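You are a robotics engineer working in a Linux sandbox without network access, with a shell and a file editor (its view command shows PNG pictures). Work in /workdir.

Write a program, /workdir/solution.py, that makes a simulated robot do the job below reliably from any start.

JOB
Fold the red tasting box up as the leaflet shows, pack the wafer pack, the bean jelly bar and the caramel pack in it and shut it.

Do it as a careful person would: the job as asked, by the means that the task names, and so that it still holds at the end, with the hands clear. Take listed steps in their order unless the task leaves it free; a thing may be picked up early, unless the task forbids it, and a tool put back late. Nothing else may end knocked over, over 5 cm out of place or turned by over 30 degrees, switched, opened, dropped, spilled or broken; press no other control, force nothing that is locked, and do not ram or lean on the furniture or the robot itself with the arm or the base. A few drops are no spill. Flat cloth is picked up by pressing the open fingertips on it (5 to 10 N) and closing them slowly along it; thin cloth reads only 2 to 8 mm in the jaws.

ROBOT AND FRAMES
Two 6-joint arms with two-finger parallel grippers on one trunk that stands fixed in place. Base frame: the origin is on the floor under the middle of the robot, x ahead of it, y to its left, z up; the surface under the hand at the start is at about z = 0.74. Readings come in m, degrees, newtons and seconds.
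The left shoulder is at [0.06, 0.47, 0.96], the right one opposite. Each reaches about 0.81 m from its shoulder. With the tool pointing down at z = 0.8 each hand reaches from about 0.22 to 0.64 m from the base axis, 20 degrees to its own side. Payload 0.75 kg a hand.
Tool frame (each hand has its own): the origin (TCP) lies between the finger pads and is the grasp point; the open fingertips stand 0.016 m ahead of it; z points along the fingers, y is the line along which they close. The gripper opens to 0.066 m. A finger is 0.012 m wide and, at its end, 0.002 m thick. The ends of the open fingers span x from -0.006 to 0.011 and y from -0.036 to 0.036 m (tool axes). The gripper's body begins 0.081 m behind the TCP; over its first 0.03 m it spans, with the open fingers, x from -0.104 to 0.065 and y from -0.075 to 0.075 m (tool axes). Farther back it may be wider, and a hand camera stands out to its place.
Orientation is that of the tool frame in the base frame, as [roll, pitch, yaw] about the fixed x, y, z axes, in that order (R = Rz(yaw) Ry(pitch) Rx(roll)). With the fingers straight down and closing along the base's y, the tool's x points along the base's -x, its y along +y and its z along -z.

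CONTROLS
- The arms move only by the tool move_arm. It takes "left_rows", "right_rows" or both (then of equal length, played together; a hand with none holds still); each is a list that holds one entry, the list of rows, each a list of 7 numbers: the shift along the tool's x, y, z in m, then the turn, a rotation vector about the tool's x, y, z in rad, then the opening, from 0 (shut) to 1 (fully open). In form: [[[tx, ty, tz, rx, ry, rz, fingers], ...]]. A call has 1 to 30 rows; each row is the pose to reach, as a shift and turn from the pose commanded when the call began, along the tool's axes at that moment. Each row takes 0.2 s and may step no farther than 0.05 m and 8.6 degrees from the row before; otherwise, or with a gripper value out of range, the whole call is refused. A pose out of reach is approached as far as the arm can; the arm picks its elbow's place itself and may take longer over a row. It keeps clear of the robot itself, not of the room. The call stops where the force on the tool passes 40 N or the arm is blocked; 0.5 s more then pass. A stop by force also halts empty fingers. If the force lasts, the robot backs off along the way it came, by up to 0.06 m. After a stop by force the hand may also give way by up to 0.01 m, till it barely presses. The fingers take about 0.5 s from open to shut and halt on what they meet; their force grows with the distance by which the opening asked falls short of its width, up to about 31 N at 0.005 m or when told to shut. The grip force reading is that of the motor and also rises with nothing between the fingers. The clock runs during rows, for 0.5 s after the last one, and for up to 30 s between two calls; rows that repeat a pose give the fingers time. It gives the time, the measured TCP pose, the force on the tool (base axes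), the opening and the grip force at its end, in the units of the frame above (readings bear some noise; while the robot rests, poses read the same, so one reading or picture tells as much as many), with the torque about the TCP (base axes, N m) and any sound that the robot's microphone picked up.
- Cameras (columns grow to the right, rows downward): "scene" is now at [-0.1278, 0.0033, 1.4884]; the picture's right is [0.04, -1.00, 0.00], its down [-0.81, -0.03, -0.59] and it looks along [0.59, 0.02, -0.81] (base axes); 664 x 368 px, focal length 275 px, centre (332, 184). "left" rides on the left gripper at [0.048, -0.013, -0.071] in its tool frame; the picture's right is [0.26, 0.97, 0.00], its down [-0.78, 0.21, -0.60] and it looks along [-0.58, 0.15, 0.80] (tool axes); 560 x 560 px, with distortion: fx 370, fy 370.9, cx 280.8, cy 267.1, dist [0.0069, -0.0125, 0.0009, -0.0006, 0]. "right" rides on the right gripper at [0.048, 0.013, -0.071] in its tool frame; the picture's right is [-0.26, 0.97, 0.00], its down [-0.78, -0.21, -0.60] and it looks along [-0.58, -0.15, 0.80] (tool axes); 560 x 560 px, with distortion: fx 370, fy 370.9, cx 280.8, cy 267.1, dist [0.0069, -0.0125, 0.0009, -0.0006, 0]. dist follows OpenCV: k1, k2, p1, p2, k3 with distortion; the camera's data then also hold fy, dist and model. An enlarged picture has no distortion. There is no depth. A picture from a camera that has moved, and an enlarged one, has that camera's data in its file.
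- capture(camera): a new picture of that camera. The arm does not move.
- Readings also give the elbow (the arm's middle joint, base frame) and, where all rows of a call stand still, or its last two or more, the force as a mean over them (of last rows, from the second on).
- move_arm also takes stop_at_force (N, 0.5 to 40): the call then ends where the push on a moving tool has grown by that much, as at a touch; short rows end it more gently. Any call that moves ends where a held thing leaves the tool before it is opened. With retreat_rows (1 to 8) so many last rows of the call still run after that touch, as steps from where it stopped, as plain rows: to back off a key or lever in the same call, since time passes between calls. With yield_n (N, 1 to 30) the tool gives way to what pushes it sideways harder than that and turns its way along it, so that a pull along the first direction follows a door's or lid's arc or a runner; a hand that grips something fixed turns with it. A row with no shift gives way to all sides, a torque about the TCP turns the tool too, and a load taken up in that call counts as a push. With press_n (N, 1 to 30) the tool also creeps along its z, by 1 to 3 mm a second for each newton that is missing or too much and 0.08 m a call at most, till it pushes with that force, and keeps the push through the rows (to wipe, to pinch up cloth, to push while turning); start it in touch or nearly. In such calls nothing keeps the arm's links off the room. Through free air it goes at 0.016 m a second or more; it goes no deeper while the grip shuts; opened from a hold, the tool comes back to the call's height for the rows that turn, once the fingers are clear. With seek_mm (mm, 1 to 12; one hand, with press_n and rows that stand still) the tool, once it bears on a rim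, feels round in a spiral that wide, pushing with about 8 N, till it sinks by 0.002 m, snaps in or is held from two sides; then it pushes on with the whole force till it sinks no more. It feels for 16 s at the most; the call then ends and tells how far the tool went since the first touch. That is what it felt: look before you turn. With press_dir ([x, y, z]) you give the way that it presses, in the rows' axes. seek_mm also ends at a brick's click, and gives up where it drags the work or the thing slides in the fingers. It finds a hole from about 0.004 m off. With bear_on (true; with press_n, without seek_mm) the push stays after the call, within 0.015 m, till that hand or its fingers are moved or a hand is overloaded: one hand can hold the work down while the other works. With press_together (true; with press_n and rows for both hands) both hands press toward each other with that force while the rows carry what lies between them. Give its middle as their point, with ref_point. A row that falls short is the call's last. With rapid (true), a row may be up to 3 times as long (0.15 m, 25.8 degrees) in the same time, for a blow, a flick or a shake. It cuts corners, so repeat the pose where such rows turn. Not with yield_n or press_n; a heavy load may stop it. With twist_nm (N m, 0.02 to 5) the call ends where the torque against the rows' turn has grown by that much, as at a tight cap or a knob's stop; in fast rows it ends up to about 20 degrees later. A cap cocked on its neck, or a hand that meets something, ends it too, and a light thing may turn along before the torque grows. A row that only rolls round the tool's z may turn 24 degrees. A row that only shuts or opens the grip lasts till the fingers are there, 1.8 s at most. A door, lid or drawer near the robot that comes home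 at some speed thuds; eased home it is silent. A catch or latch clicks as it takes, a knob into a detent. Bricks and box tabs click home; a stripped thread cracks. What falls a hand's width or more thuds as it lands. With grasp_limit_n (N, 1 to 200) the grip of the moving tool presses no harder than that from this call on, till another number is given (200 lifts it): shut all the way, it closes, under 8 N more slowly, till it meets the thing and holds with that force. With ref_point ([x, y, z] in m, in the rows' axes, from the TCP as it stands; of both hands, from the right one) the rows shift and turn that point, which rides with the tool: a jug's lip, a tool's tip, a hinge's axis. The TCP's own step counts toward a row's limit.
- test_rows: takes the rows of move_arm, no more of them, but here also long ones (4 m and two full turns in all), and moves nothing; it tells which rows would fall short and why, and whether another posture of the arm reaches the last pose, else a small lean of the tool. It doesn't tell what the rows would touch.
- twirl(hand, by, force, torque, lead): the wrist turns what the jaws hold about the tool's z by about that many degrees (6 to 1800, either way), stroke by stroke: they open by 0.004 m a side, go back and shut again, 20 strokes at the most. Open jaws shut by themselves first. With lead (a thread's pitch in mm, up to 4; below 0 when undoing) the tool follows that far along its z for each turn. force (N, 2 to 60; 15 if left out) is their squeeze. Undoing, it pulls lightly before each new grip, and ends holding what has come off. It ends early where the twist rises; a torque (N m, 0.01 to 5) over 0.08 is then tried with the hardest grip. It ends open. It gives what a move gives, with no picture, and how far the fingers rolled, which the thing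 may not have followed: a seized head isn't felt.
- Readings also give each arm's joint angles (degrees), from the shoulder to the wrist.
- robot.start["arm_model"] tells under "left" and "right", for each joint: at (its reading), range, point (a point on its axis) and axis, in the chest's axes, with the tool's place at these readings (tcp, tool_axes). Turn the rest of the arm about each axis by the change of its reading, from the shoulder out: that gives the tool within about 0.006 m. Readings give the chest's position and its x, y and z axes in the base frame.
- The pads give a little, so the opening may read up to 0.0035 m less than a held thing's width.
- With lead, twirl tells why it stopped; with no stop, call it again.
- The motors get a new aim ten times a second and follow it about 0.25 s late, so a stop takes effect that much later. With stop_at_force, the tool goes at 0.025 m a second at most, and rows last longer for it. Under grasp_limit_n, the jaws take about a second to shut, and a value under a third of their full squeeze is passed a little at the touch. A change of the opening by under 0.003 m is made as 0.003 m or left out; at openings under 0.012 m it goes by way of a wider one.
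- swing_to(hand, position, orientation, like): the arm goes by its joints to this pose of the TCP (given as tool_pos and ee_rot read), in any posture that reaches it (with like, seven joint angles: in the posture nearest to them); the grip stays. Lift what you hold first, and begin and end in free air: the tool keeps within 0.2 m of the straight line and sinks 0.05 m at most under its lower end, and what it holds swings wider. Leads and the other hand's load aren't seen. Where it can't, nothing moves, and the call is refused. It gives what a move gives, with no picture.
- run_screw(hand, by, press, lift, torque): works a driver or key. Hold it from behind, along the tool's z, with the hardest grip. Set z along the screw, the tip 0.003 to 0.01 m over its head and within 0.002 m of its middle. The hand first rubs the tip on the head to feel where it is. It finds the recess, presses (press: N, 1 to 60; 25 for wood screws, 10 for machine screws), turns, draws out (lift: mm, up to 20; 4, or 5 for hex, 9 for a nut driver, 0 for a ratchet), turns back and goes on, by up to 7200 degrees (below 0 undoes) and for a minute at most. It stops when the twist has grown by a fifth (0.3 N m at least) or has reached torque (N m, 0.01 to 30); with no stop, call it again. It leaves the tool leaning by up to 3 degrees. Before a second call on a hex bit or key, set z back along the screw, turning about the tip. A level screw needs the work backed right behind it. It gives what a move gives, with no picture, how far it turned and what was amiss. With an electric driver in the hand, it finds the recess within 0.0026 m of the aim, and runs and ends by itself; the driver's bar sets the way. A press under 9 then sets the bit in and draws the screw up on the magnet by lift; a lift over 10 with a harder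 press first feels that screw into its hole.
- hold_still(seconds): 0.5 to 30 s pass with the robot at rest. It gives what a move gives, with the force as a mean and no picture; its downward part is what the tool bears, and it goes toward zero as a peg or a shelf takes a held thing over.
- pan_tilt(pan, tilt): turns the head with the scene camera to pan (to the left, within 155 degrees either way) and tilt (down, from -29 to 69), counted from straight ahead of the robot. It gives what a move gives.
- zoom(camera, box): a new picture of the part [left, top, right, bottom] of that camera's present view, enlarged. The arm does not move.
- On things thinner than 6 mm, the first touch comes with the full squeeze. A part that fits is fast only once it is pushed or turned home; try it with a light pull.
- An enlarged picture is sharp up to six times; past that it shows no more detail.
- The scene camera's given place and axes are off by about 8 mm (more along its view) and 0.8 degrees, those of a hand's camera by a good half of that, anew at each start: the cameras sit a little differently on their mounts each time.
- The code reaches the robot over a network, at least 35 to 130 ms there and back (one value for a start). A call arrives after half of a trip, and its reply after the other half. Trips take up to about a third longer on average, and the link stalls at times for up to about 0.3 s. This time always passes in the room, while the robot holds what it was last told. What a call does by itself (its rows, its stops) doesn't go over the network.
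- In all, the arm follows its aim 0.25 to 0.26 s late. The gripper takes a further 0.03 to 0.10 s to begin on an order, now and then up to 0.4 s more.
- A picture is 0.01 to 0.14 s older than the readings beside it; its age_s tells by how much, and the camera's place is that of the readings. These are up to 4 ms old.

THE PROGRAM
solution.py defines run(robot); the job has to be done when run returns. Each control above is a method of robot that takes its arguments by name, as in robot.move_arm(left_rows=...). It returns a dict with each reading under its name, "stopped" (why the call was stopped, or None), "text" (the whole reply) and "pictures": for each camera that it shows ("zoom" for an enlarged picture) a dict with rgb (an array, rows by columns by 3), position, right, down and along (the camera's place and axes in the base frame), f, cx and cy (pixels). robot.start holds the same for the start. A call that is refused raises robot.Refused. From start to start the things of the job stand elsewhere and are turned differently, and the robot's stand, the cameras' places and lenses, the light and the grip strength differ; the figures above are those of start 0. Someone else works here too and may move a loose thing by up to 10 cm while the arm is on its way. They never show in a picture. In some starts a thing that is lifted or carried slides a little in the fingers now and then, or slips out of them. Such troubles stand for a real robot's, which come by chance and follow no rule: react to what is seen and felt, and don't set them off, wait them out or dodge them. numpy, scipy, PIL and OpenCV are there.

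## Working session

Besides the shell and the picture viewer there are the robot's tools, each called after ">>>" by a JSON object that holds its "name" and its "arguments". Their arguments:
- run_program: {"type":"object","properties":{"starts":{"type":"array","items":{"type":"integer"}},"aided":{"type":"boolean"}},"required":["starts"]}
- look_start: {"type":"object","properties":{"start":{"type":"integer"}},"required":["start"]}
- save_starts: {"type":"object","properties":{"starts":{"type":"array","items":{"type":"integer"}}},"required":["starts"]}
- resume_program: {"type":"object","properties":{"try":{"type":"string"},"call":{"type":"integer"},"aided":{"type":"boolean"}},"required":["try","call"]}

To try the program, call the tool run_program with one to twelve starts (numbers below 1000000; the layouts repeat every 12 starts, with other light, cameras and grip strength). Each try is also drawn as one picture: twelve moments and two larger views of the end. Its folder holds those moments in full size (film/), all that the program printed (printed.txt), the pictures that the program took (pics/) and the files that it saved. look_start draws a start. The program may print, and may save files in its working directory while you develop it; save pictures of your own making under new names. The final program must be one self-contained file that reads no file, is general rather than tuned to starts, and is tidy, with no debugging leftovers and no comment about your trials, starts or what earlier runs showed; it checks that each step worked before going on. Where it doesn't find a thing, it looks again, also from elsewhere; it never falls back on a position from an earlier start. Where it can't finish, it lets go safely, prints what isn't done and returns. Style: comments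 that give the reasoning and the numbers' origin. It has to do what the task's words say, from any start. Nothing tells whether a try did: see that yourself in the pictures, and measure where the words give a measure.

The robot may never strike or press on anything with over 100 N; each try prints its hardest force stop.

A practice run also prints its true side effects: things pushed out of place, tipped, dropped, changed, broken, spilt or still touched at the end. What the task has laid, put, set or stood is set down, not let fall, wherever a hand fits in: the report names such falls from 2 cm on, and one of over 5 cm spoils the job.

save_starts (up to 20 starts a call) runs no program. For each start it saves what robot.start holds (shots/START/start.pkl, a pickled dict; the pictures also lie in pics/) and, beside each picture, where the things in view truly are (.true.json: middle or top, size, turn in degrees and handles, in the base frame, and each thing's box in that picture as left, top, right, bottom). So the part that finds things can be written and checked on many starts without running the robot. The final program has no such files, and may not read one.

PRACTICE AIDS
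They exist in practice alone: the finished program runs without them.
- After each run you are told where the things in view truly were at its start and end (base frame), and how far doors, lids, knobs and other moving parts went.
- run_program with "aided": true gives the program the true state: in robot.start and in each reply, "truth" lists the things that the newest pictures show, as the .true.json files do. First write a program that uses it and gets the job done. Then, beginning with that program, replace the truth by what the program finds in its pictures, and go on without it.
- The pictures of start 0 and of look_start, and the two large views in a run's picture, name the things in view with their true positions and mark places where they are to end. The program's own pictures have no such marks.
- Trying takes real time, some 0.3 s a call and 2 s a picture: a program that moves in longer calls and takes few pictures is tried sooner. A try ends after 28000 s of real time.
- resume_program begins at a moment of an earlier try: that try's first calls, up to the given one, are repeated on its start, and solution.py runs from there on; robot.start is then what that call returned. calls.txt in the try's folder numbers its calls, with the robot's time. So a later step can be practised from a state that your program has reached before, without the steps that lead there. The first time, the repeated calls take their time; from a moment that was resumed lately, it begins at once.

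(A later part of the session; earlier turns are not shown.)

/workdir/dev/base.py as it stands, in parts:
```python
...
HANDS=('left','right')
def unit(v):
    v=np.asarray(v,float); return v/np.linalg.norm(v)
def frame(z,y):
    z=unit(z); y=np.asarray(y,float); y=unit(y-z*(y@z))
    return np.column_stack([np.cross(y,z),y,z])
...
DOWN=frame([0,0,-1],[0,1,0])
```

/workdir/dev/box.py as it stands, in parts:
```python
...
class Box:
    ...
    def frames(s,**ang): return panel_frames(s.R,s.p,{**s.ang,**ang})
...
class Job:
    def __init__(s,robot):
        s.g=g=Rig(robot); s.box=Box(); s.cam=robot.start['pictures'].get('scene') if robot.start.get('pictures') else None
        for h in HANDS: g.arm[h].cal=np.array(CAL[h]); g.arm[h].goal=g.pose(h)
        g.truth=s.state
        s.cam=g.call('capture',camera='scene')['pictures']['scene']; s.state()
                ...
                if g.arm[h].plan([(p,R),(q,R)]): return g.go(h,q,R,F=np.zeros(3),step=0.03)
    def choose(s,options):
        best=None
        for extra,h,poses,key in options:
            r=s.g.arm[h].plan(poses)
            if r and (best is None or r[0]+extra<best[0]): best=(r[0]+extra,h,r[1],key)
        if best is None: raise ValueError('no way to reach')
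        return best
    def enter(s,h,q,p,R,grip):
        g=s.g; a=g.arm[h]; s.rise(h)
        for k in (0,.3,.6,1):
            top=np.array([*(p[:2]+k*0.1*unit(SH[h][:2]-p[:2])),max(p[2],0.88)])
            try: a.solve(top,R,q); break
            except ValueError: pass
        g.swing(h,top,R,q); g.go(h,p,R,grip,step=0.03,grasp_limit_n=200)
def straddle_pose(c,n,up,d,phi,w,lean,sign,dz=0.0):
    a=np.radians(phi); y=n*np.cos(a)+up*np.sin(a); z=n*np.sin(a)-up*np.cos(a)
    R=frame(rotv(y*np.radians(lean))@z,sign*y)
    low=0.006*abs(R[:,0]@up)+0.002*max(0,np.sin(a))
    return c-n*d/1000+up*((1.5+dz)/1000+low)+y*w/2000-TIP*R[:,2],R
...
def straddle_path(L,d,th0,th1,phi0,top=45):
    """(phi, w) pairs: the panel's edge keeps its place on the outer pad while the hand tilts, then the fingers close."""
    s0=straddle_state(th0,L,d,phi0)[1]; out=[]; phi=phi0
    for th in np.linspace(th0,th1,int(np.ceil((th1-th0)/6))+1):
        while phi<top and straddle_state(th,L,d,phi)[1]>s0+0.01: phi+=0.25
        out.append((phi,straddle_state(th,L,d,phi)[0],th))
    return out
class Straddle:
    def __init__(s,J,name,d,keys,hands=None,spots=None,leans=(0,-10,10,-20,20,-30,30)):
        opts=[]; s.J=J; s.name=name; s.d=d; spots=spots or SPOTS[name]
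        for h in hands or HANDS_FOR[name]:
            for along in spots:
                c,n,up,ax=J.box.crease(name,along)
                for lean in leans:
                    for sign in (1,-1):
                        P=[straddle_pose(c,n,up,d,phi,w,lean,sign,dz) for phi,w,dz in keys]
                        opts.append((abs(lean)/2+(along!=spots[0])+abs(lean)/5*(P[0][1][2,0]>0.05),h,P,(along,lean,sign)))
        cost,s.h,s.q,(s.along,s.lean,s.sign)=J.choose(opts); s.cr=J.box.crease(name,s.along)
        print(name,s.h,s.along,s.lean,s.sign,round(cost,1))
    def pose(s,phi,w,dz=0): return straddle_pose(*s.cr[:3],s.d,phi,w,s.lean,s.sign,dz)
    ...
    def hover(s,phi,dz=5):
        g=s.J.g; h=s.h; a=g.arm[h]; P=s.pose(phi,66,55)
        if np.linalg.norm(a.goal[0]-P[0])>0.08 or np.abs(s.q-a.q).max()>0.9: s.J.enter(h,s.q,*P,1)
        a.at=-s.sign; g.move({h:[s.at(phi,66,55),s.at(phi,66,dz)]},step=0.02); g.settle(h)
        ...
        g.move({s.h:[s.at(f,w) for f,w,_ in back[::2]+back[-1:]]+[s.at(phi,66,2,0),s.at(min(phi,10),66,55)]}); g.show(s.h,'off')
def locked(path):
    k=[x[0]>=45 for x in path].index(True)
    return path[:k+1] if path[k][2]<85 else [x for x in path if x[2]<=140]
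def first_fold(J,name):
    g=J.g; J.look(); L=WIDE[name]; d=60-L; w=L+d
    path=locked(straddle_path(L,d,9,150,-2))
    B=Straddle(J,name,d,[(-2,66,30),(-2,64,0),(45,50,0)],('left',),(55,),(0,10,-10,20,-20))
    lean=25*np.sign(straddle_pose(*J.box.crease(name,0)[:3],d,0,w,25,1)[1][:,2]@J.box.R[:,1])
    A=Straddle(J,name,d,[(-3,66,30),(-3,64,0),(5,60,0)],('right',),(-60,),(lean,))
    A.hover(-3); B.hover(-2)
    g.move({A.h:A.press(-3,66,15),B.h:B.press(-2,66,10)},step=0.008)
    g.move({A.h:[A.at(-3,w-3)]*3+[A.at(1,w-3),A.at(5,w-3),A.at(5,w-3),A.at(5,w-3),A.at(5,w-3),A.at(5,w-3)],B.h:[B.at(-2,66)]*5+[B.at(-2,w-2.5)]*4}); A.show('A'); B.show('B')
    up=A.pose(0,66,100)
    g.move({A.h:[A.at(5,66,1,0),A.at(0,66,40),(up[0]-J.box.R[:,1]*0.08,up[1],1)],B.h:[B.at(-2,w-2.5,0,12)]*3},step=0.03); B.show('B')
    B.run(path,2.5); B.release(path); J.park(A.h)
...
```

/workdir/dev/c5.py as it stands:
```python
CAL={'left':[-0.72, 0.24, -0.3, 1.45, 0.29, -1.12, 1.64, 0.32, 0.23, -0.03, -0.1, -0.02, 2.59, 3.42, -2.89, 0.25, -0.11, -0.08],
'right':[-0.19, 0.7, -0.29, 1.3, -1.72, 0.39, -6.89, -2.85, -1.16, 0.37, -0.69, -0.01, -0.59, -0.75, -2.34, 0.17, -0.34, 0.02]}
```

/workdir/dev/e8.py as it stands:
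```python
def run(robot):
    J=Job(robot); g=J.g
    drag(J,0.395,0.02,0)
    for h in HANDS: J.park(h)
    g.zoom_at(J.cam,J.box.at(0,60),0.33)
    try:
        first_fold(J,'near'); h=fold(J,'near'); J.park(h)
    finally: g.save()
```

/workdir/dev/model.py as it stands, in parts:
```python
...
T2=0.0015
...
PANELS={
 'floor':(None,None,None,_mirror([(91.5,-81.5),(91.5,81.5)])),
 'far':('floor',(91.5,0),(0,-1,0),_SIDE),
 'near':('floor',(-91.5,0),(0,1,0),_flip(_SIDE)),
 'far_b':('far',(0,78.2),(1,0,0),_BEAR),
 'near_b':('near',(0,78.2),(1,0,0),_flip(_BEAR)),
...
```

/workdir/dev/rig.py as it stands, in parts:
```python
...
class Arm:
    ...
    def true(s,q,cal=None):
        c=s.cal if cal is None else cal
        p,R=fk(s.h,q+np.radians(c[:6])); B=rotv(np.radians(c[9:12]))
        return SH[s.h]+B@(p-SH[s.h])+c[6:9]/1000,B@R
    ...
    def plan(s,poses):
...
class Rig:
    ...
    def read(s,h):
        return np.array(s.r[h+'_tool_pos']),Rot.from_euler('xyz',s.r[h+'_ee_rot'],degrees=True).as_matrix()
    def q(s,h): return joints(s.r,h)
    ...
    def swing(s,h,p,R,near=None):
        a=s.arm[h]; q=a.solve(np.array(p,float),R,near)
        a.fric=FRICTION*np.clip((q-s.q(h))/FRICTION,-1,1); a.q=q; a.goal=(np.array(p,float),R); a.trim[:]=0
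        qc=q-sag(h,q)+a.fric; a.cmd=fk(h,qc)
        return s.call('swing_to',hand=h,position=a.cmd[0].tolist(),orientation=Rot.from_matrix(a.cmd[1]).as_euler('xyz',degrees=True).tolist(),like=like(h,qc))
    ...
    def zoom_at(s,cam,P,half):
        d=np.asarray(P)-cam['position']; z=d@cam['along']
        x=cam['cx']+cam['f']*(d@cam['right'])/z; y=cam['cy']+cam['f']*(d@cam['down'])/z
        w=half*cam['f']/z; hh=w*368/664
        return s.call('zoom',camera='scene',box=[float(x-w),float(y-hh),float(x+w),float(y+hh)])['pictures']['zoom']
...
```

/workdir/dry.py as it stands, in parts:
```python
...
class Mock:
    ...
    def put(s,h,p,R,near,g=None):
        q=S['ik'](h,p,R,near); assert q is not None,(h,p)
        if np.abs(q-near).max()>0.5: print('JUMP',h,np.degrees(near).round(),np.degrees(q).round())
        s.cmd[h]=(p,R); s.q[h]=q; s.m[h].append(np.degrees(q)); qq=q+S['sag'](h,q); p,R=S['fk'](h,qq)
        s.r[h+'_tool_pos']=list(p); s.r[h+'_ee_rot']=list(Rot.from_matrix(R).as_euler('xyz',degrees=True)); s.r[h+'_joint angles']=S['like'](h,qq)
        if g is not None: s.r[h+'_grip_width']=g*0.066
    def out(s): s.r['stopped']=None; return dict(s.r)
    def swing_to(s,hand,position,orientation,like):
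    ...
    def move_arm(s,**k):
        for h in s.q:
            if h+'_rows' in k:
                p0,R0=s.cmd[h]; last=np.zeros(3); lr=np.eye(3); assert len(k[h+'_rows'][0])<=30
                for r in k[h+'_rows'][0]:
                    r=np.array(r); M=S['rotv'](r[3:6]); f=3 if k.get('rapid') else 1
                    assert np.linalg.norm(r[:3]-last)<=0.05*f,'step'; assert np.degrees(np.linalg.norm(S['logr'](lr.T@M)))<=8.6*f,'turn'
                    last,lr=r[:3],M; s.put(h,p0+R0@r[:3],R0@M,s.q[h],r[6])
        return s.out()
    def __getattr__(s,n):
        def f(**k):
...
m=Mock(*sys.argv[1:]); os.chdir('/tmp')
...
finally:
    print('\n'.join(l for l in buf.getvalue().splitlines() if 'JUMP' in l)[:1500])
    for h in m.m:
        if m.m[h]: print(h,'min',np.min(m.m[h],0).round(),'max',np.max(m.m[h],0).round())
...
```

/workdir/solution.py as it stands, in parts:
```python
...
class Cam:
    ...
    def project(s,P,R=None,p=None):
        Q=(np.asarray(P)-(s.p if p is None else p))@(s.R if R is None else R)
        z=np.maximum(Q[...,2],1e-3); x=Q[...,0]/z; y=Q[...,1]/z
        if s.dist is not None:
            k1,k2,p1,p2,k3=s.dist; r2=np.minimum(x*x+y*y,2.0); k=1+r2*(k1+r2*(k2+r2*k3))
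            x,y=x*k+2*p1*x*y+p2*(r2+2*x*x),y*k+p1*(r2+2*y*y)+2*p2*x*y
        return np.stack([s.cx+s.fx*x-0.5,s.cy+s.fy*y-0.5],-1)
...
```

View /workdir/start0/pics/000_scene.png

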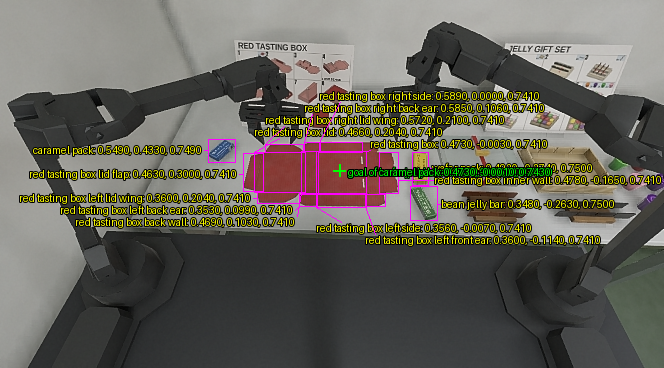

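>>> {"name": "run_program", "arguments": {"starts": [5], "aided": true}}

```text
start 5: the program ran to its end; ended at 41 s after 26 calls; force stops 6, the hardest at 42 N; side effects: none; picture: runs/022_start5/film.png
truly, at the start (base frame, m): red tasting box middle [0.399, 0.015, 0.741], turned -6.0 degrees; wafer pack middle [0.604, -0.246, 0.75], turned 32.0 degrees; red tasting box inside top [0.399, 0.017, 0.743], turned -6.0 degrees; bean jelly bar middle [0.367, -0.227, 0.75], turned -24.0 degrees; caramel pack middle [0.348, 0.454, 0.749], turned -6.0 degrees; red tasting box inner wall middle [0.383, -0.146, 0.741], turned to 0.0 degrees (shut 90.0, open 0.0); red tasting box wall top middle [0.385, -0.118, 0.741], turned to -0.0 degrees (shut 90.0, open 0.0); red tasting box front wall middle [0.388, -0.091, 0.741], turned to -0.0 degrees (shut 90.0, open 0.0); red tasting box left front ear middle [0.273, -0.08, 0.741], turned to -0.0 degrees (shut 90.0, open 0.0); red tasting box right front ear middle [0.504, -0.104, 0.741], turned to -0.0 degrees (shut 90.0, open 0.0); red tasting box left back ear middle [0.295, 0.132, 0.741], turned to 0.0 degrees (shut 90.0, open 0.0); red tasting box back wall middle [0.41, 0.121, 0.741], turned to -0.0 degrees (shut 90.0, open 0.0); red tasting box left lid wing middle [0.316, 0.235, 0.741], turned to 0.0 degrees (shut 90.0, open 0.0); red tasting box lid middle [0.421, 0.221, 0.741], turned to 0.0 degrees (shut 90.0, open 0.0); red tasting box left side middle [0.284, 0.027, 0.741], turned to 0.0 degrees (shut 90.0, open 0.0); red tasting box right side middle [0.515, 0.003, 0.741], turned to 0.0 degrees (shut 90.0, open 0.0)
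truly, at the end (base frame, m): red tasting box middle [0.397, 0.02, 0.741], turned -3.0 degrees; wafer pack middle [0.604, -0.246, 0.75], turned 32.0 degrees; red tasting box inside top [0.397, 0.021, 0.743], turned -3.0 degrees; bean jelly bar middle [0.367, -0.227, 0.75], turned -24.0 degrees; caramel pack middle [0.348, 0.454, 0.749], turned -6.0 degrees; short divider middle [0.307, -0.47, 0.762], turned -90.0 degrees; short divider middle [0.343, -0.47, 0.762], turned -90.0 degrees; short divider middle [0.379, -0.47, 0.762], turned -90.0 degrees; short divider stand middle [0.343, -0.47, 0.748], turned -90.0 degrees; clear cover middle [0.52, -0.47, 0.775], turned -90.0 degrees; red tasting box lid flap middle [0.414, 0.323, 0.742], turned to 0.1 degrees (shut 90.0, open 0.0); red tasting box left lid wing middle [0.303, 0.235, 0.742], turned to 0.1 degrees (shut 90.0, open 0.0); red tasting box lid middle [0.409, 0.227, 0.741], turned to 0.0 degrees (shut 90.0, open 0.0); long divider middle [0.317, -0.76, 0.762], turned -90.0 degrees; long divider middle [0.353, -0.76, 0.762], turned -90.0 degrees; long divider stand middle [0.335, -0.76, 0.748], turned -90.0 degrees
truly, parts that move: red tasting box inner wall turns from 90 (shut) to 0 (open) degrees: 0 at the start, 0 to 0 on the way, 0 at the end; red tasting box wall top turns from 90 (shut) to 0 (open) degrees: -0 at the start, -0 to -0 on the way, -0 at the end; red tasting box front wall turns from 90 (shut) to 0 (open) degrees: -0 at the start, -0 to 0.1 on the way, 0.1 at the end; red tasting box left front ear turns from 90 (shut) to 0 (open) degrees: -0 at the start, -0 to 0.1 on the way, 0.1 at the end; red tasting box right front ear turns from 90 (shut) to 0 (open) degrees: -0 at the start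, -0 to -0 on the way, 0 at the end; red tasting box left back ear turns from 90 (shut) to 0 (open) degrees: 0 at the start, 0 to 0 on the way, 0 at the end; red tasting box back wall turns from 90 (shut) to 0 (open) degrees: -0 at the start, -0 to -0 on the way, -0 at the end; red tasting box left lid wing turns from 90 (shut) to 0 (open) degrees: 0 at the start, 0 to 0.1 on the way, 0.1 at the end
6 drag l e 1.0 0.2 2.1 r 0 0 0 F 1 -2 -7 w 66.0 0.1 399,20,-2.4 
near left 55 0 -1 1.9
near right -60 -25.0 1 16.6
STOPPED 17 stopped in row 4 (left hand): the force on the tool passed its limit at 40 N (the readings are from after the stop) (hand on the other arm); the commanded pose is now the measured one
STOPPED 18 stopped in row 8 (left hand): the force on the tool passed its limit at 40 N (the readings are from after the stop) (hand on the other arm); the commanded pose is now the measured one
STOPPED 19 stopped in row 5 (left hand): the force on the tool passed its limit at 40 N (the readings are from after the stop) (hand on the other arm); the commanded pose is now the measured one
19 A d10.5 r48.3 ov1.7 r e 0.0 0.0 0.0 r 0 0 0 F -3 -5 3 w 58.8 6.5 399,19,-2.2 
19 B d27.0 r38.8 ov-45.5 l e 0.0 0.0 0.0 r 0 0 0 F -1 2 1 w 66.0 0.1 399,19,-2.2 
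STOPPED 20 stopped in row 4 (left hand): the force on the tool passed its limit at 42 N (the readings are from after the stop) (hand on the other arm); the commanded pose is now the measured one
20 B d27.0 r29.9 ov-48.1 l e 0.0 0.0 0.0 r 0 0 0 F 1 2 2 w 57.0 0.0 401,17,-2.1 
STOPPED 21 stopped in row 6 (left hand): the force on the tool passed its limit at 40 N (the readings are from after the stop) (hand on the other arm); the commanded pose is now the measured one
21 [45. 52. 68.] d29.2 r27.9 ov-48.8 l e 0.0 0.0 0.0 r 0 0 0 F 5 -6 1 w 57.0 0.1 401,17,-2.2 
22 off l e -3.1 -1.8 7.9 r 0 0 0 F 2 -4 -5 w 66.0 0.0 397,20,-3.2 
STOPPED 23 stopped in row 4 (right hand): the force on the tool passed its limit at 40 N (the readings are from after the stop) (hand on the other arm); the commanded pose is now the measured one
```

```bash
cd /workdir; ls runs/022_start5 runs/022_start5/film; cat mont.py
```

```text
runs/022_start5:
calls.txt
film
film.png
log.pkl
pics
printed.txt
solution.py

runs/022_start5/film:
00_0s.png
01_0s.png
02_5s.png
03_5s.png
04_11s.png
05_16s.png
06_22s.png
07_27s.png
08_35s.png
09_35s.png
10_41s.png
11_41s.png
import sys, cv2, numpy as np
# usage: mont.py out cols scale files...
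out,cols,sc=sys.argv[1],int(sys.argv[2]),float(sys.argv[3])
ims=[]
for f in sys.argv[4:]:
    im=cv2.imread(f); im=cv2.resize(im,None,fx=sc,fy=sc,interpolation=cv2.INTER_AREA if sc<1 else cv2.INTER_CUBIC)
    cv2.putText(im,f.split('/')[-1][:-4],(4,14),0,0.45,(0,255,255),1); ims.append(im)
H=max(i.shape[0] for i in ims); W=max(i.shape[1] for i in ims)
rows=(len(ims)+cols-1)//cols
M=np.zeros((rows*H,cols*W,3),np.uint8)
for k,i in enumerate(ims): M[k//cols*H:k//cols*H+i.shape[0],k%cols*W:k%cols*W+i.shape[1]]=i
cv2.imwrite(out,M)
```

View /workdir/runs/022_start5/film.png

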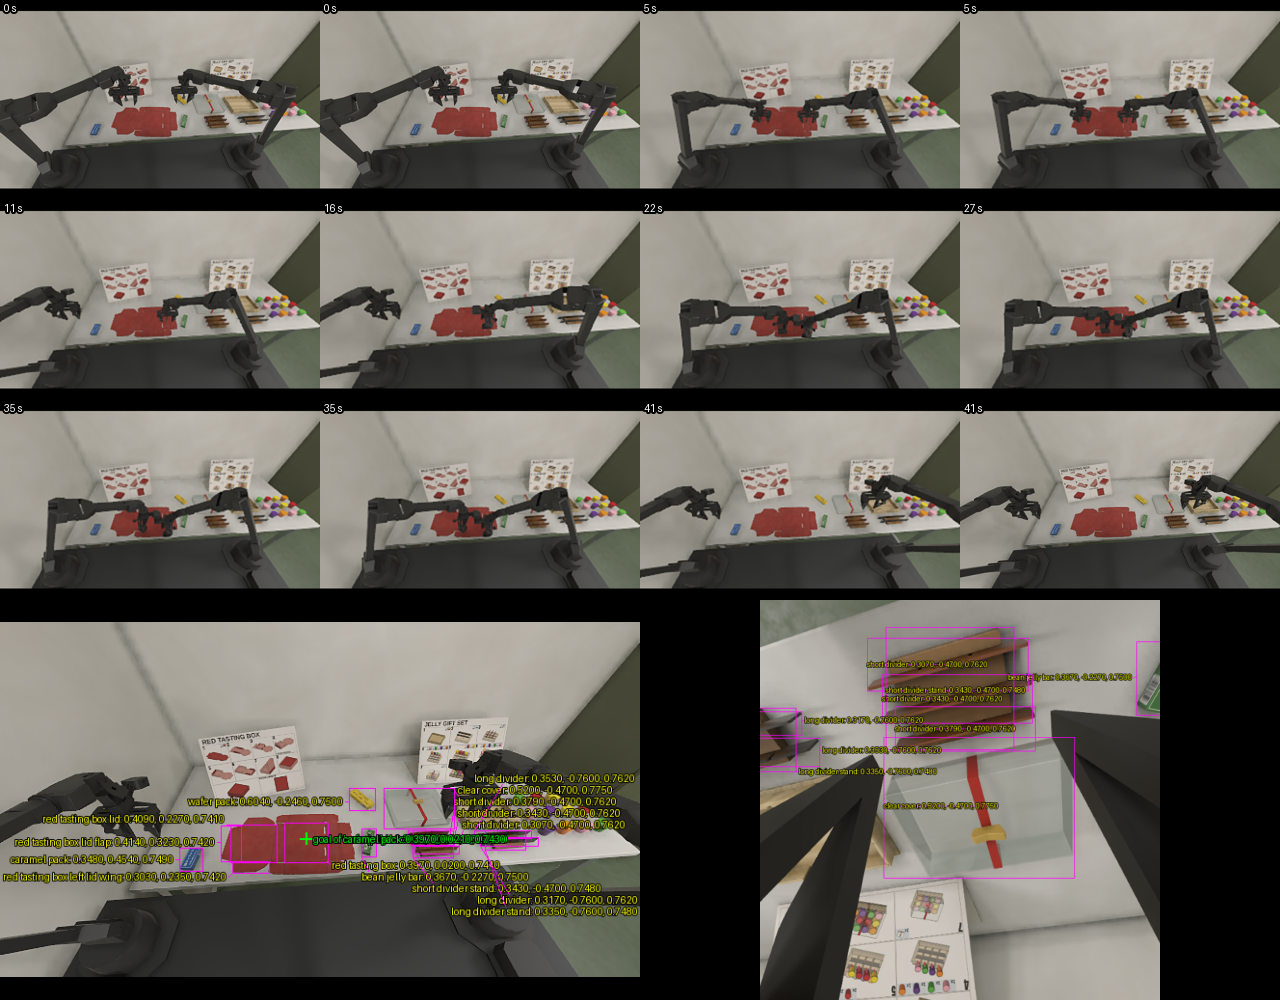

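```bash
cd /workdir; cat > dev/e9.py <<'E'
def run(robot):
    g=Rig(robot); h='right'
    for k in HANDS: g.arm[k].cal=np.array(CAL[k]); g.arm[k].goal=g.pose(k)
    cam=robot.start['pictures']['scene']
    g.swing('left',[0.30,0.47,0.98],DOWN)
    P=np.array([0.33,-0.05,0.95]); v=unit(P-np.array(cam['position'])); z=unit(np.array([0,1,0.])-v*v[1]); z=unit(z*0.7+0.7*unit(np.cross(v,z))*np.sign(-np.cross(v,z)[2]))
    out=[]
    for y in (v,np.cross(z,v)):
        for sg in (1,-1):
            R=frame(z,sg*y); r=g.arm[h].plan([(P,R)])
            if r is None: continue
            g.swing(h,P,R,r[1]); pic=g.zoom_at(cam,P-0.09*z,0.26); out.append((pic,g.pose(h)))
            break
    pickle.dump(out,open('hand.pkl','wb'))
E
./mk c5.py e9.py && python3 dry.py 5
```

```text
left min [  1. -22. 127.  -2.  74.   1.] max [  1. -22. 127.  -2.  74.   1.]
right min [  37.   30.   85. -117.  -76.  -53.] max [  37.   31.   86. -117.  -76.   37.]
dry ok
```

>>> {"name": "run_program", "arguments": {"starts": [5]}}

```text
start 5: the program ran to its end; ended at 8 s after 5 calls; force stops 0; side effects: none; picture: runs/023_start5/film.png
truly, at the start (base frame, m): red tasting box middle [0.399, 0.015, 0.741], turned -6.0 degrees; wafer pack middle [0.604, -0.246, 0.75], turned 32.0 degrees; red tasting box inside top [0.399, 0.017, 0.743], turned -6.0 degrees; bean jelly bar middle [0.367, -0.227, 0.75], turned -24.0 degrees; caramel pack middle [0.348, 0.454, 0.749], turned -6.0 degrees; red tasting box inner wall middle [0.383, -0.146, 0.741], turned to 0.0 degrees (shut 90.0, open 0.0); red tasting box wall top middle [0.385, -0.118, 0.741], turned to -0.0 degrees (shut 90.0, open 0.0); red tasting box front wall middle [0.388, -0.091, 0.741], turned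 to -0.0 degrees (shut 90.0, open 0.0); red tasting box left front ear middle [0.273, -0.08, 0.741], turned to -0.0 degrees (shut 90.0, open 0.0); red tasting box right front ear middle [0.504, -0.104, 0.741], turned to -0.0 degrees (shut 90.0, open 0.0); red tasting box left back ear middle [0.295, 0.132, 0.741], turned to 0.0 degrees (shut 90.0, open 0.0); red tasting box back wall middle [0.41, 0.121, 0.741], turned to -0.0 degrees (shut 90.0, open 0.0); red tasting box left lid wing middle [0.316, 0.235, 0.741], turned to 0.0 degrees (shut 90.0, open 0.0); red tasting box lid middle [0.421, 0.221, 0.741], turned to 0.0 degrees (shut 90.0, open 0.0); red tasting box left side middle [0.284, 0.027, 0.741], turned to 0.0 degrees (shut 90.0, open 0.0); red tasting box right side middle [0.515, 0.003, 0.741], turned to 0.0 degrees (shut 90.0, open 0.0)
truly, at the end (base frame, m): red tasting box middle [0.399, 0.015, 0.741], turned -6.0 degrees; wafer pack middle [0.604, -0.246, 0.75], turned 32.0 degrees; red tasting box inside top [0.399, 0.017, 0.743], turned -6.0 degrees; bean jelly bar middle [0.367, -0.227, 0.75], turned -24.0 degrees; caramel pack middle [0.348, 0.454, 0.749], turned -6.0 degrees; red tasting box left front ear middle [0.273, -0.08, 0.741], turned to -0.0 degrees (shut 90.0, open 0.0); red tasting box front wall middle [0.388, -0.091, 0.741], turned to -0.0 degrees (shut 90.0, open 0.0); red tasting box wall top middle [0.385, -0.118, 0.741], turned to -0.0 degrees (shut 90.0, open 0.0); red tasting box left side middle [0.284, 0.027, 0.741], turned to 0.0 degrees (shut 90.0, open 0.0); red tasting box inner wall middle [0.383, -0.146, 0.741], turned to 0.0 degrees (shut 90.0, open 0.0); red tasting box right front ear middle [0.504, -0.104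, 0.741], turned to -0.0 degrees (shut 90.0, open 0.0); red tasting box left back ear middle [0.295, 0.132, 0.741], turned to 0.0 degrees (shut 90.0, open 0.0); red tasting box back wall middle [0.41, 0.121, 0.741], turned to -0.0 degrees (shut 90.0, open 0.0); red tasting box right side middle [0.515, 0.003, 0.741], turned to 0.0 degrees (shut 90.0, open 0.0); red tasting box lid flap middle [0.431, 0.317, 0.741], turned to 0.0 degrees (shut 90.0, open 0.0); red tasting box right back ear middle [0.525, 0.108, 0.741], turned to 0.0 degrees (shut 90.0, open 0.0)
truly, parts that move: red tasting box inner wall turns from 90 (shut) to 0 (open) degrees: 0 at the start, 0 to 0 on the way, 0 at the end; red tasting box wall top turns from 90 (shut) to 0 (open) degrees: -0 at the start, -0 to -0 on the way, -0 at the end; red tasting box front wall turns from 90 (shut) to 0 (open) degrees: -0 at the start, -0 to -0 on the way, -0 at the end; red tasting box left front ear turns from 90 (shut) to 0 (open) degrees: -0 at the start, -0 to -0 on the way, -0 at the end; red tasting box right front ear turns from 90 (shut) to 0 (open) degrees: -0 at the start, -0 to -0 on the way, -0 at the end; red tasting box left back ear turns from 90 (shut) to 0 (open) degrees: 0 at the start, 0 to 0 on the way, 0 at the end; red tasting box back wall turns from 90 (shut) to 0 (open) degrees: -0 at the start, -0 to -0 on the way, -0 at the end; red tasting box left lid wing turns from 90 (shut) to 0 (open) degrees: 0 at the start, 0 to 0 on the way, 0 at the end
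```

```bash
cd /workdir; cat > hv.py <<'E'
import pickle,runpy,numpy as np,cv2
S=runpy.run_path('solution.py'); out=pickle.load(open('runs/023_start5/hand.pkl','rb')); ims=[]
for k,(pic,(p,R)) in enumerate(out):
    c=S['Cam'](pic); ax=k  # 0: plane x-z, 1: plane y-z
    a,b=np.meshgrid(np.arange(-130,130,0.5),np.arange(-230,30,0.5))
    P=p+a[...,None]*R[:,ax]/1000+b[...,None]*R[:,2]/1000
    uv=c.project(P).astype(np.float32); im=cv2.remap(pic['rgb'][:,:,::-1],uv[...,0],uv[...,1],cv2.INTER_CUBIC)
    im=(255*(im/255.)**0.6).astype(np.uint8).copy()
    for t in range(-120,121,20): cv2.line(im,((t+130)*2,0),((t+130)*2,520),(0,255,255) if t==0 else (120,160,0),1); cv2.putText(im,str(t),((t+130)*2-12,515),0,0.35,(0,0,255))
    for t in range(-220,21,20): cv2.line(im,(0,(t+230)*2),(520,(t+230)*2),(0,255,255) if t==0 else (120,160,0),1); cv2.putText(im,str(t),(0,(t+230)*2),0,0.35,(0,0,255))
    ims.append(im)
cv2.imwrite('/tmp/h.png',np.hstack(ims))
E
python3 hv.py
```

```text
(no output)
```

View /tmp/h.png

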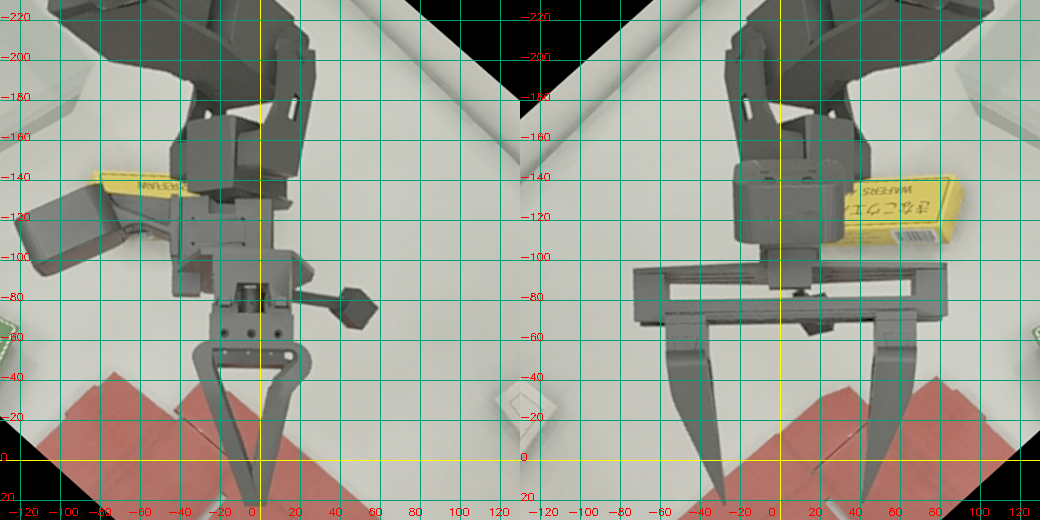

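```bash
cd /workdir; cat > dev/hull.py <<'E'
from scipy.spatial import ConvexHull
def _block(x0,x1,y0,y1,z0,z1): return [(x,y,z) for x in(x0,x1) for y in(y0,y1) for z in(z0,z1)]
def _solid(corners,pitch=6.0):
    V=np.array(corners,float); H=ConvexHull(V); P=[V]
    for i,j in {tuple(sorted((t[k],t[k-1]))) for t in H.simplices for k in range(3)}:
        P.append(np.linspace(V[i],V[j],2+int(np.linalg.norm(V[i]-V[j])/pitch))[1:-1])
    return np.unique(H.equations.round(6),axis=0)/[1,1,1,1000],np.vstack(P)/1000
BODY={'rail':_solid(_block(-22,22,-76,76,-103,-72),10),'wrist':_solid(_block(-40,30,-35,35,-215,-85),14),
      'housing':_solid(_block(-118,-40,-27,27,-145,-95),12),'camera':_solid(_block(22,63,-27,27,-92,-69),10)}
FINGER=_solid(_block(-6,6,0,2.5,16,16)+_block(-22,22,5,27,-35,-35)+_block(-29,29,7,28,-72,-55))
def hand_parts(p,R,w):
    out={n:(R,p,*b) for n,b in BODY.items()}
    out['f+']=(R,p+R[:,1]*w/2,*FINGER); out['f-']=(R*[1,-1,1],p-R[:,1]*w/2,*FINGER)
    return out
def gap_to(part,P):
    R,p,E,_=part; return (((P-p)@R)@E[:,:3].T+E[:,3]).max(1).min()
def points_of(part): R,p,_,P=part; return P@R.T+p
def hands_gap(A,B):
    PA=np.vstack([points_of(x) for x in A.values()]); PB=np.vstack([points_of(x) for x in B.values()])
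    return min(min(gap_to(x,PB) for x in A.values()),min(gap_to(x,PA) for x in B.values()))
def room_gap(A):
    P=np.vstack([points_of(x) for n,x in A.items() if n[0]!='f'])
    return (P[:,2]-0.743).min(),np.maximum(P[:,0]-0.18,P[:,2]-0.846).min()
def _sheet(poly,pitch=5.0):
    V=np.array(poly,float); P=[np.linspace(a,b,2+int(np.linalg.norm(a-b)/2.5)) for a,b in zip(V,np.roll(V,1,0))]
    G=np.mgrid[V[:,0].min():V[:,0].max():pitch,V[:,1].min():V[:,1].max():pitch].reshape(2,-1).T
    P.append(G[[cv2.pointPolygonTest(V.astype(np.float32),(float(x),float(y)),False)>0 for x,y in G]])
    P=np.vstack(P); return np.column_stack([P,np.zeros(len(P))])/1000
SHEETS={n:_sheet(x[3]) for n,x in PANELS.items()}
def card_gaps(A,frames,names=None):
    out={}
    for n in names or frames:
        R,p=frames[n]; P=SHEETS[n]@R.T+p
        for k,x in A.items(): out[k,n]=gap_to(x,P)-T2
    return out
E
sed -i 's/model.py rig.py/model.py hull.py rig.py/' mk
python3 - <<'E'
s=open('dry.py').read()
s=s.replace("    def out(s): s.r['stopped']=None; return dict(s.r)","""    def check(s):
        J=S['run'].__globals__.get('JOB')
        if not J: return
        A={h:S['hand_parts'](*J.g.arm[h].true(s.q[h]+S['sag'](h,s.q[h])),s.r[h+'_grip_width']) for h in s.q}
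        v={'hands':S['hands_gap'](*A.values())}
        for h in A: v['table '+h],v['plate '+h]=S['room_gap'](A[h])
        for k,x in v.items():
            if x<0.008: key=(J.g.n+1,k); s.bad[key]=min(s.bad.get(key,1),round(x*1000))
    bad={}
    def out(s): s.r['stopped']=None; return dict(s.r)""")
s=s.replace("s.put(h,p0+R0@r[:3],R0@M,s.q[h],r[6])\n","s.put(h,p0+R0@r[:3],R0@M,s.q[h],r[6])\n                    if len(k)<3 and not('left_rows' in k and 'right_rows' in k) or h=='right': s.check()\n")
s=s.replace("    for h in m.m:","    print('tight',m.bad)\n    for h in m.m:")
open('dry.py','w').write(s)
s=open('dev/box.py').read()
s=s.replace("        s.g=g=Rig(robot);","        globals()['JOB']=s; s.g=g=Rig(robot);")
s=s.replace("('left',),(55,),(0,10,-10,20,-20))","('left',),(68,),(-lean*0.4,-lean*0.8))").replace("('right',),(-60,),(lean,))","('right',),(-68,),(lean,))")
a=s.index("    lean=25*np.sign"); b=s.index("\n",a)+1; line=s[a:b]; s=s[:a]+s[b:]
s=s.replace("    B=Straddle(J,name,d,[(-2,66,30)",line+"    B=Straddle(J,name,d,[(-2,66,30)")
open('dev/box.py','w').write(s)
E
./mk box.py c5.py e8.py && python3 dry.py 5
```

```text
tight {(23, 'hands'): -7, (24, 'hands'): -15, (25, 'hands'): -12, (25, 'plate right'): 1, (26, 'hands'): -10, (27, 'hands'): 0}
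left min [-55. -22.  66. -30.  32. -35.] max [  1.  56. 127.  -1.  89.  62.]
right min [  6. -20.  77.  -2.  18. -62.] max [ 59.  44. 125.  39.  76.  57.]
dry ok
```

```bash
cd /workdir; python3 - <<'E'
s=open('dev/box.py').read()
s=s.replace("print(name,s.h,s.along,s.lean,s.sign,round(cost,1))","R=s.pose(0,66)[1]; print('PLAN',name,s.h,s.along,s.lean,s.sign,round(cost,1),'z',R[:,2].round(2),'x',R[:,0].round(2))")
open('dev/box.py','w').write(s)
s=open('dry.py').read()
s=s.replace("if 'JUMP' in l","if 'JUMP' in l or 'PLAN' in l")
open('dry.py','w').write(s)
E
./mk box.py c5.py e8.py && python3 dry.py 5
```

```text
PLAN near left 68 10.0 -1 6.9 z [-0.02 -0.17 -0.98] x [ 0.1   0.98 -0.17]
PLAN near right -68 -25.0 1 19.6 z [ 0.04  0.42 -0.91] x [-0.09 -0.9  -0.42]
tight {(23, 'hands'): -7, (24, 'hands'): -15, (25, 'hands'): -12, (25, 'plate right'): 1, (26, 'hands'): -10, (27, 'hands'): 0}
left min [-55. -22.  66. -30.  32. -35.] max [  1.  56. 127.  -1.  89.  62.]
right min [  6. -20.  77.  -2.  18. -62.] max [ 59.  44. 125.  39.  76.  57.]
dry ok
```

```bash
cd /workdir; python3 - <<'E'
s=open('dev/box.py').read()
a=s.index("    def choose"); b=s.index("    def enter")
s=s[:a]+'''    def choose(s,options,others=(),cards=(),w=0.066):
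        ranked=[]
        for extra,h,poses,key in options:
            r=s.g.arm[h].plan(poses)
            if r: ranked.append((r[0]+extra,h,r[1],key,poses))
        best=None
        for cost,h,q,key,poses in sorted(ranked,key=lambda x:x[0]):
            if best and cost>=best[0]: break
            for p,R,*rest in poses:
                A=hand_parts(p,R,rest[0]*GAP if rest else w); table,plate=room_gap(A)
                gaps=[hands_gap(A,B)-0.01 for B in others]+[table,plate]
                if cards: gaps.append(min(x+0.003 for (k,_),x in card_gaps(A,s.box.frames(),cards).items()))
                cost+=sum(max(0,10-1000*x)**2 for x in gaps)/4
            if best is None or cost<best[0]: best=(cost,h,q,key)
        if best is None: raise ValueError('no way to reach')
        return best
'''+s[b:]
s=s.replace("leans=(0,-10,10,-20,20,-30,30)):","leans=(0,-10,10,-20,20,-30,30),others=(),signs=(1,-1)):").replace("for sign in (1,-1):","for sign in signs:").replace("J.choose(opts)","J.choose(opts,others)")
s=s.replace("P=[straddle_pose(c,n,up,d,phi,w,lean,sign,dz) for","P=[(*straddle_pose(c,n,up,d,phi,w,lean,sign,dz),w/66) for")
a=s.index("    B=Straddle(J,name,d,[(-2,66,30)"); b=s.index("    A.hover(-3)")
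s=s[:a]+'''    A=Straddle(J,name,d,[(-3,66,30),(-3,64,0),(5,60,0)],('right',),(-68,),(lean*0.8,lean),signs=(1,-1))
    B=Straddle(J,name,d,[(-2,66,30),(-2,64,0),(10,60,0)],('left',),(68,),(0,-lean*0.4,-lean*0.8),[hand_parts(*A.pose(0,66),GAP)])
'''+s[b:]
open('dev/box.py','w').write(s)
E
./mk box.py c5.py e8.py && python3 dry.py 5
```

```text
PLAN near right -68 -20.0 1 11.7 z [ 0.04  0.34 -0.94] x [-0.1  -0.93 -0.34]
PLAN near left 68 20.0 1 17.3 z [-0.04 -0.34 -0.94] x [-0.1  -0.93  0.34]
tight {(25, 'plate right'): 1, (28, 'table left'): 1}
left min [ -52.  -22.   76.  -37.   23. -123.] max [  1.  53. 127.  -1.  81.   1.]
right min [  6. -20.  77.  -2.  24. -50.] max [ 60.  44. 125.  27.  76.  57.]
dry ok
```

```bash
cd /workdir; python3 - <<'E'
s=open('dev/box.py').read()
s=s.replace("def locked(path):\n    k=[x[0]>=45 for x in path]","def locked(path):\n    k=[x[0]>=path[-1][0] for x in path]").replace("path=locked(straddle_path(L,d,9,150,-2))","path=locked(straddle_path(L,d,9,150,-2,38))")
open('dev/box.py','w').write(s)
E
./mk box.py c5.py e8.py && python3 dry.py 5
```

```text
PLAN near right -68 -20.0 1 11.7 z [ 0.04  0.34 -0.94] x [-0.1  -0.93 -0.34]
PLAN near left 68 20.0 1 17.3 z [-0.04 -0.34 -0.94] x [-0.1  -0.93  0.34]
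tight {(25, 'plate right'): 1}
left min [ -52.  -22.   82.  -36.   23. -123.] max [  1.  48. 127.  -1.  74.   1.]
right min [  6. -20.  77.  -2.  24. -50.] max [ 60.  44. 125.  27.  76.  57.]
dry ok
```

>>> {"name": "run_program", "arguments": {"starts": [5], "aided": true}}

```text
start 5: the program ran to its end; ended at 42 s after 26 calls; force stops 0; side effects: none; picture: runs/024_start5/film.png
truly, at the start (base frame, m): red tasting box middle [0.399, 0.015, 0.741], turned -6.0 degrees; wafer pack middle [0.604, -0.246, 0.75], turned 32.0 degrees; red tasting box inside top [0.399, 0.017, 0.743], turned -6.0 degrees; bean jelly bar middle [0.367, -0.227, 0.75], turned -24.0 degrees; caramel pack middle [0.348, 0.454, 0.749], turned -6.0 degrees; red tasting box inner wall middle [0.383, -0.146, 0.741], turned to 0.0 degrees (shut 90.0, open 0.0); red tasting box wall top middle [0.385, -0.118, 0.741], turned to -0.0 degrees (shut 90.0, open 0.0); red tasting box front wall middle [0.388, -0.091, 0.741], turned to -0.0 degrees (shut 90.0, open 0.0); red tasting box left front ear middle [0.273, -0.08, 0.741], turned to -0.0 degrees (shut 90.0, open 0.0); red tasting box right front ear middle [0.504, -0.104, 0.741], turned to -0.0 degrees (shut 90.0, open 0.0); red tasting box left back ear middle [0.295, 0.132, 0.741], turned to 0.0 degrees (shut 90.0, open 0.0); red tasting box back wall middle [0.41, 0.121, 0.741], turned to -0.0 degrees (shut 90.0, open 0.0); red tasting box left lid wing middle [0.316, 0.235, 0.741], turned to 0.0 degrees (shut 90.0, open 0.0); red tasting box lid middle [0.421, 0.221, 0.741], turned to 0.0 degrees (shut 90.0, open 0.0); red tasting box left side middle [0.284, 0.027, 0.741], turned to 0.0 degrees (shut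 90.0, open 0.0); red tasting box right side middle [0.515, 0.003, 0.741], turned to 0.0 degrees (shut 90.0, open 0.0)
truly, at the end (base frame, m): red tasting box middle [0.402, 0.018, 0.741], turned -2.0 degrees; wafer pack middle [0.604, -0.246, 0.75], turned 32.0 degrees; red tasting box inside top [0.403, 0.02, 0.743], turned -2.0 degrees; bean jelly bar middle [0.367, -0.227, 0.75], turned -24.0 degrees; caramel pack middle [0.348, 0.454, 0.749], turned -6.0 degrees; short divider middle [0.307, -0.47, 0.762], turned -90.0 degrees; short divider middle [0.343, -0.47, 0.762], turned -90.0 degrees; short divider middle [0.379, -0.47, 0.762], turned -90.0 degrees; short divider stand middle [0.343, -0.47, 0.748], turned -90.0 degrees; clear cover middle [0.52, -0.47, 0.775], turned -90.0 degrees; red tasting box lid flap middle [0.412, 0.322, 0.742], turned to 0.1 degrees (shut 90.0, open 0.0); red tasting box left lid wing middle [0.303, 0.232, 0.742], turned to 0.1 degrees (shut 90.0, open 0.0); red tasting box lid middle [0.409, 0.226, 0.742], turned to -0.1 degrees (shut 90.0, open 0.0); long divider middle [0.317, -0.76, 0.762], turned -90.0 degrees; long divider middle [0.353, -0.76, 0.762], turned -90.0 degrees; long divider stand middle [0.335, -0.76, 0.748], turned -90.0 degrees
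truly, parts that move: red tasting box inner wall turns from 90 (shut) to 0 (open) degrees: 0 at the start, 0 to 0.1 on the way, 0.1 at the end; red tasting box wall top turns from 90 (shut) to 0 (open) degrees: -0 at the start, -0 to -0 on the way, -0 at the end; red tasting box front wall turns from 90 (shut) to 0 (open) degrees: -0 at the start, -0 to 0.3 on the way, 0.1 at the end; red tasting box left front ear turns from 90 (shut) to 0 (open) degrees: -0 at the start, -0 to -0 on the way, 0 at the end; red tasting box right front ear turns from 90 (shut) to 0 (open) degrees: -0 at the start, -0 to -0 on the way, 0 at the end; red tasting box left back ear turns from 90 (shut) to 0 (open) degrees: 0 at the start, 0 to 0.1 on the way, 0.1 at the end; red tasting box back wall turns from 90 (shut) to 0 (open) degrees: -0 at the start, -0 to 0.4 on the way, 0 at the end; red tasting box left lid wing turns from 90 (shut) to 0 (open) degrees: 0 at the start, 0 to 0.1 on the way, 0.1 at the end
6 drag l e 0.7 -0.5 2.2 r 0 0 0 F 0 -1 -7 w 66.0 0.1 399,20,-2.3 
PLAN near right -68 -20.0 1 11.7 z [ 0.01  0.34 -0.94] x [-0.04 -0.94 -0.34]
PLAN near left 68 10.0 1 17.5 z [-0.01 -0.17 -0.98] x [-0.04 -0.98  0.17]
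19 A d9.5 r46.9 ov-4.4 r e -2.1 -2.0 0.4 r 0 1 -1 F -7 -8 22 w 56.4 0.0 398,21,-2.0 
19 B d8.2 r48.1 ov3.7 l e -3.3 2.6 -1.0 r -1 -1 0 F -9 10 18 w 56.4 0.1 398,21,-2.0 
20 B d8.0 r48.4 ov3.6 l e -3.0 2.4 -0.9 r -1 -1 0 F -7 7 20 w 56.5 0.0 399,21,-1.6 
21 [38. 52. 62.] d8.7 r32.2 ov-28.2 l e -2.6 0.9 -1.9 r 2 -3 1 F -12 7 21 w 49.6 0.0 399,19,-1.8 near=2
22 off l e 1.6 -0.5 -0.9 r 0 0 0 F 0 2 -5 w 66.0 0.1 402,18,-1.8
```

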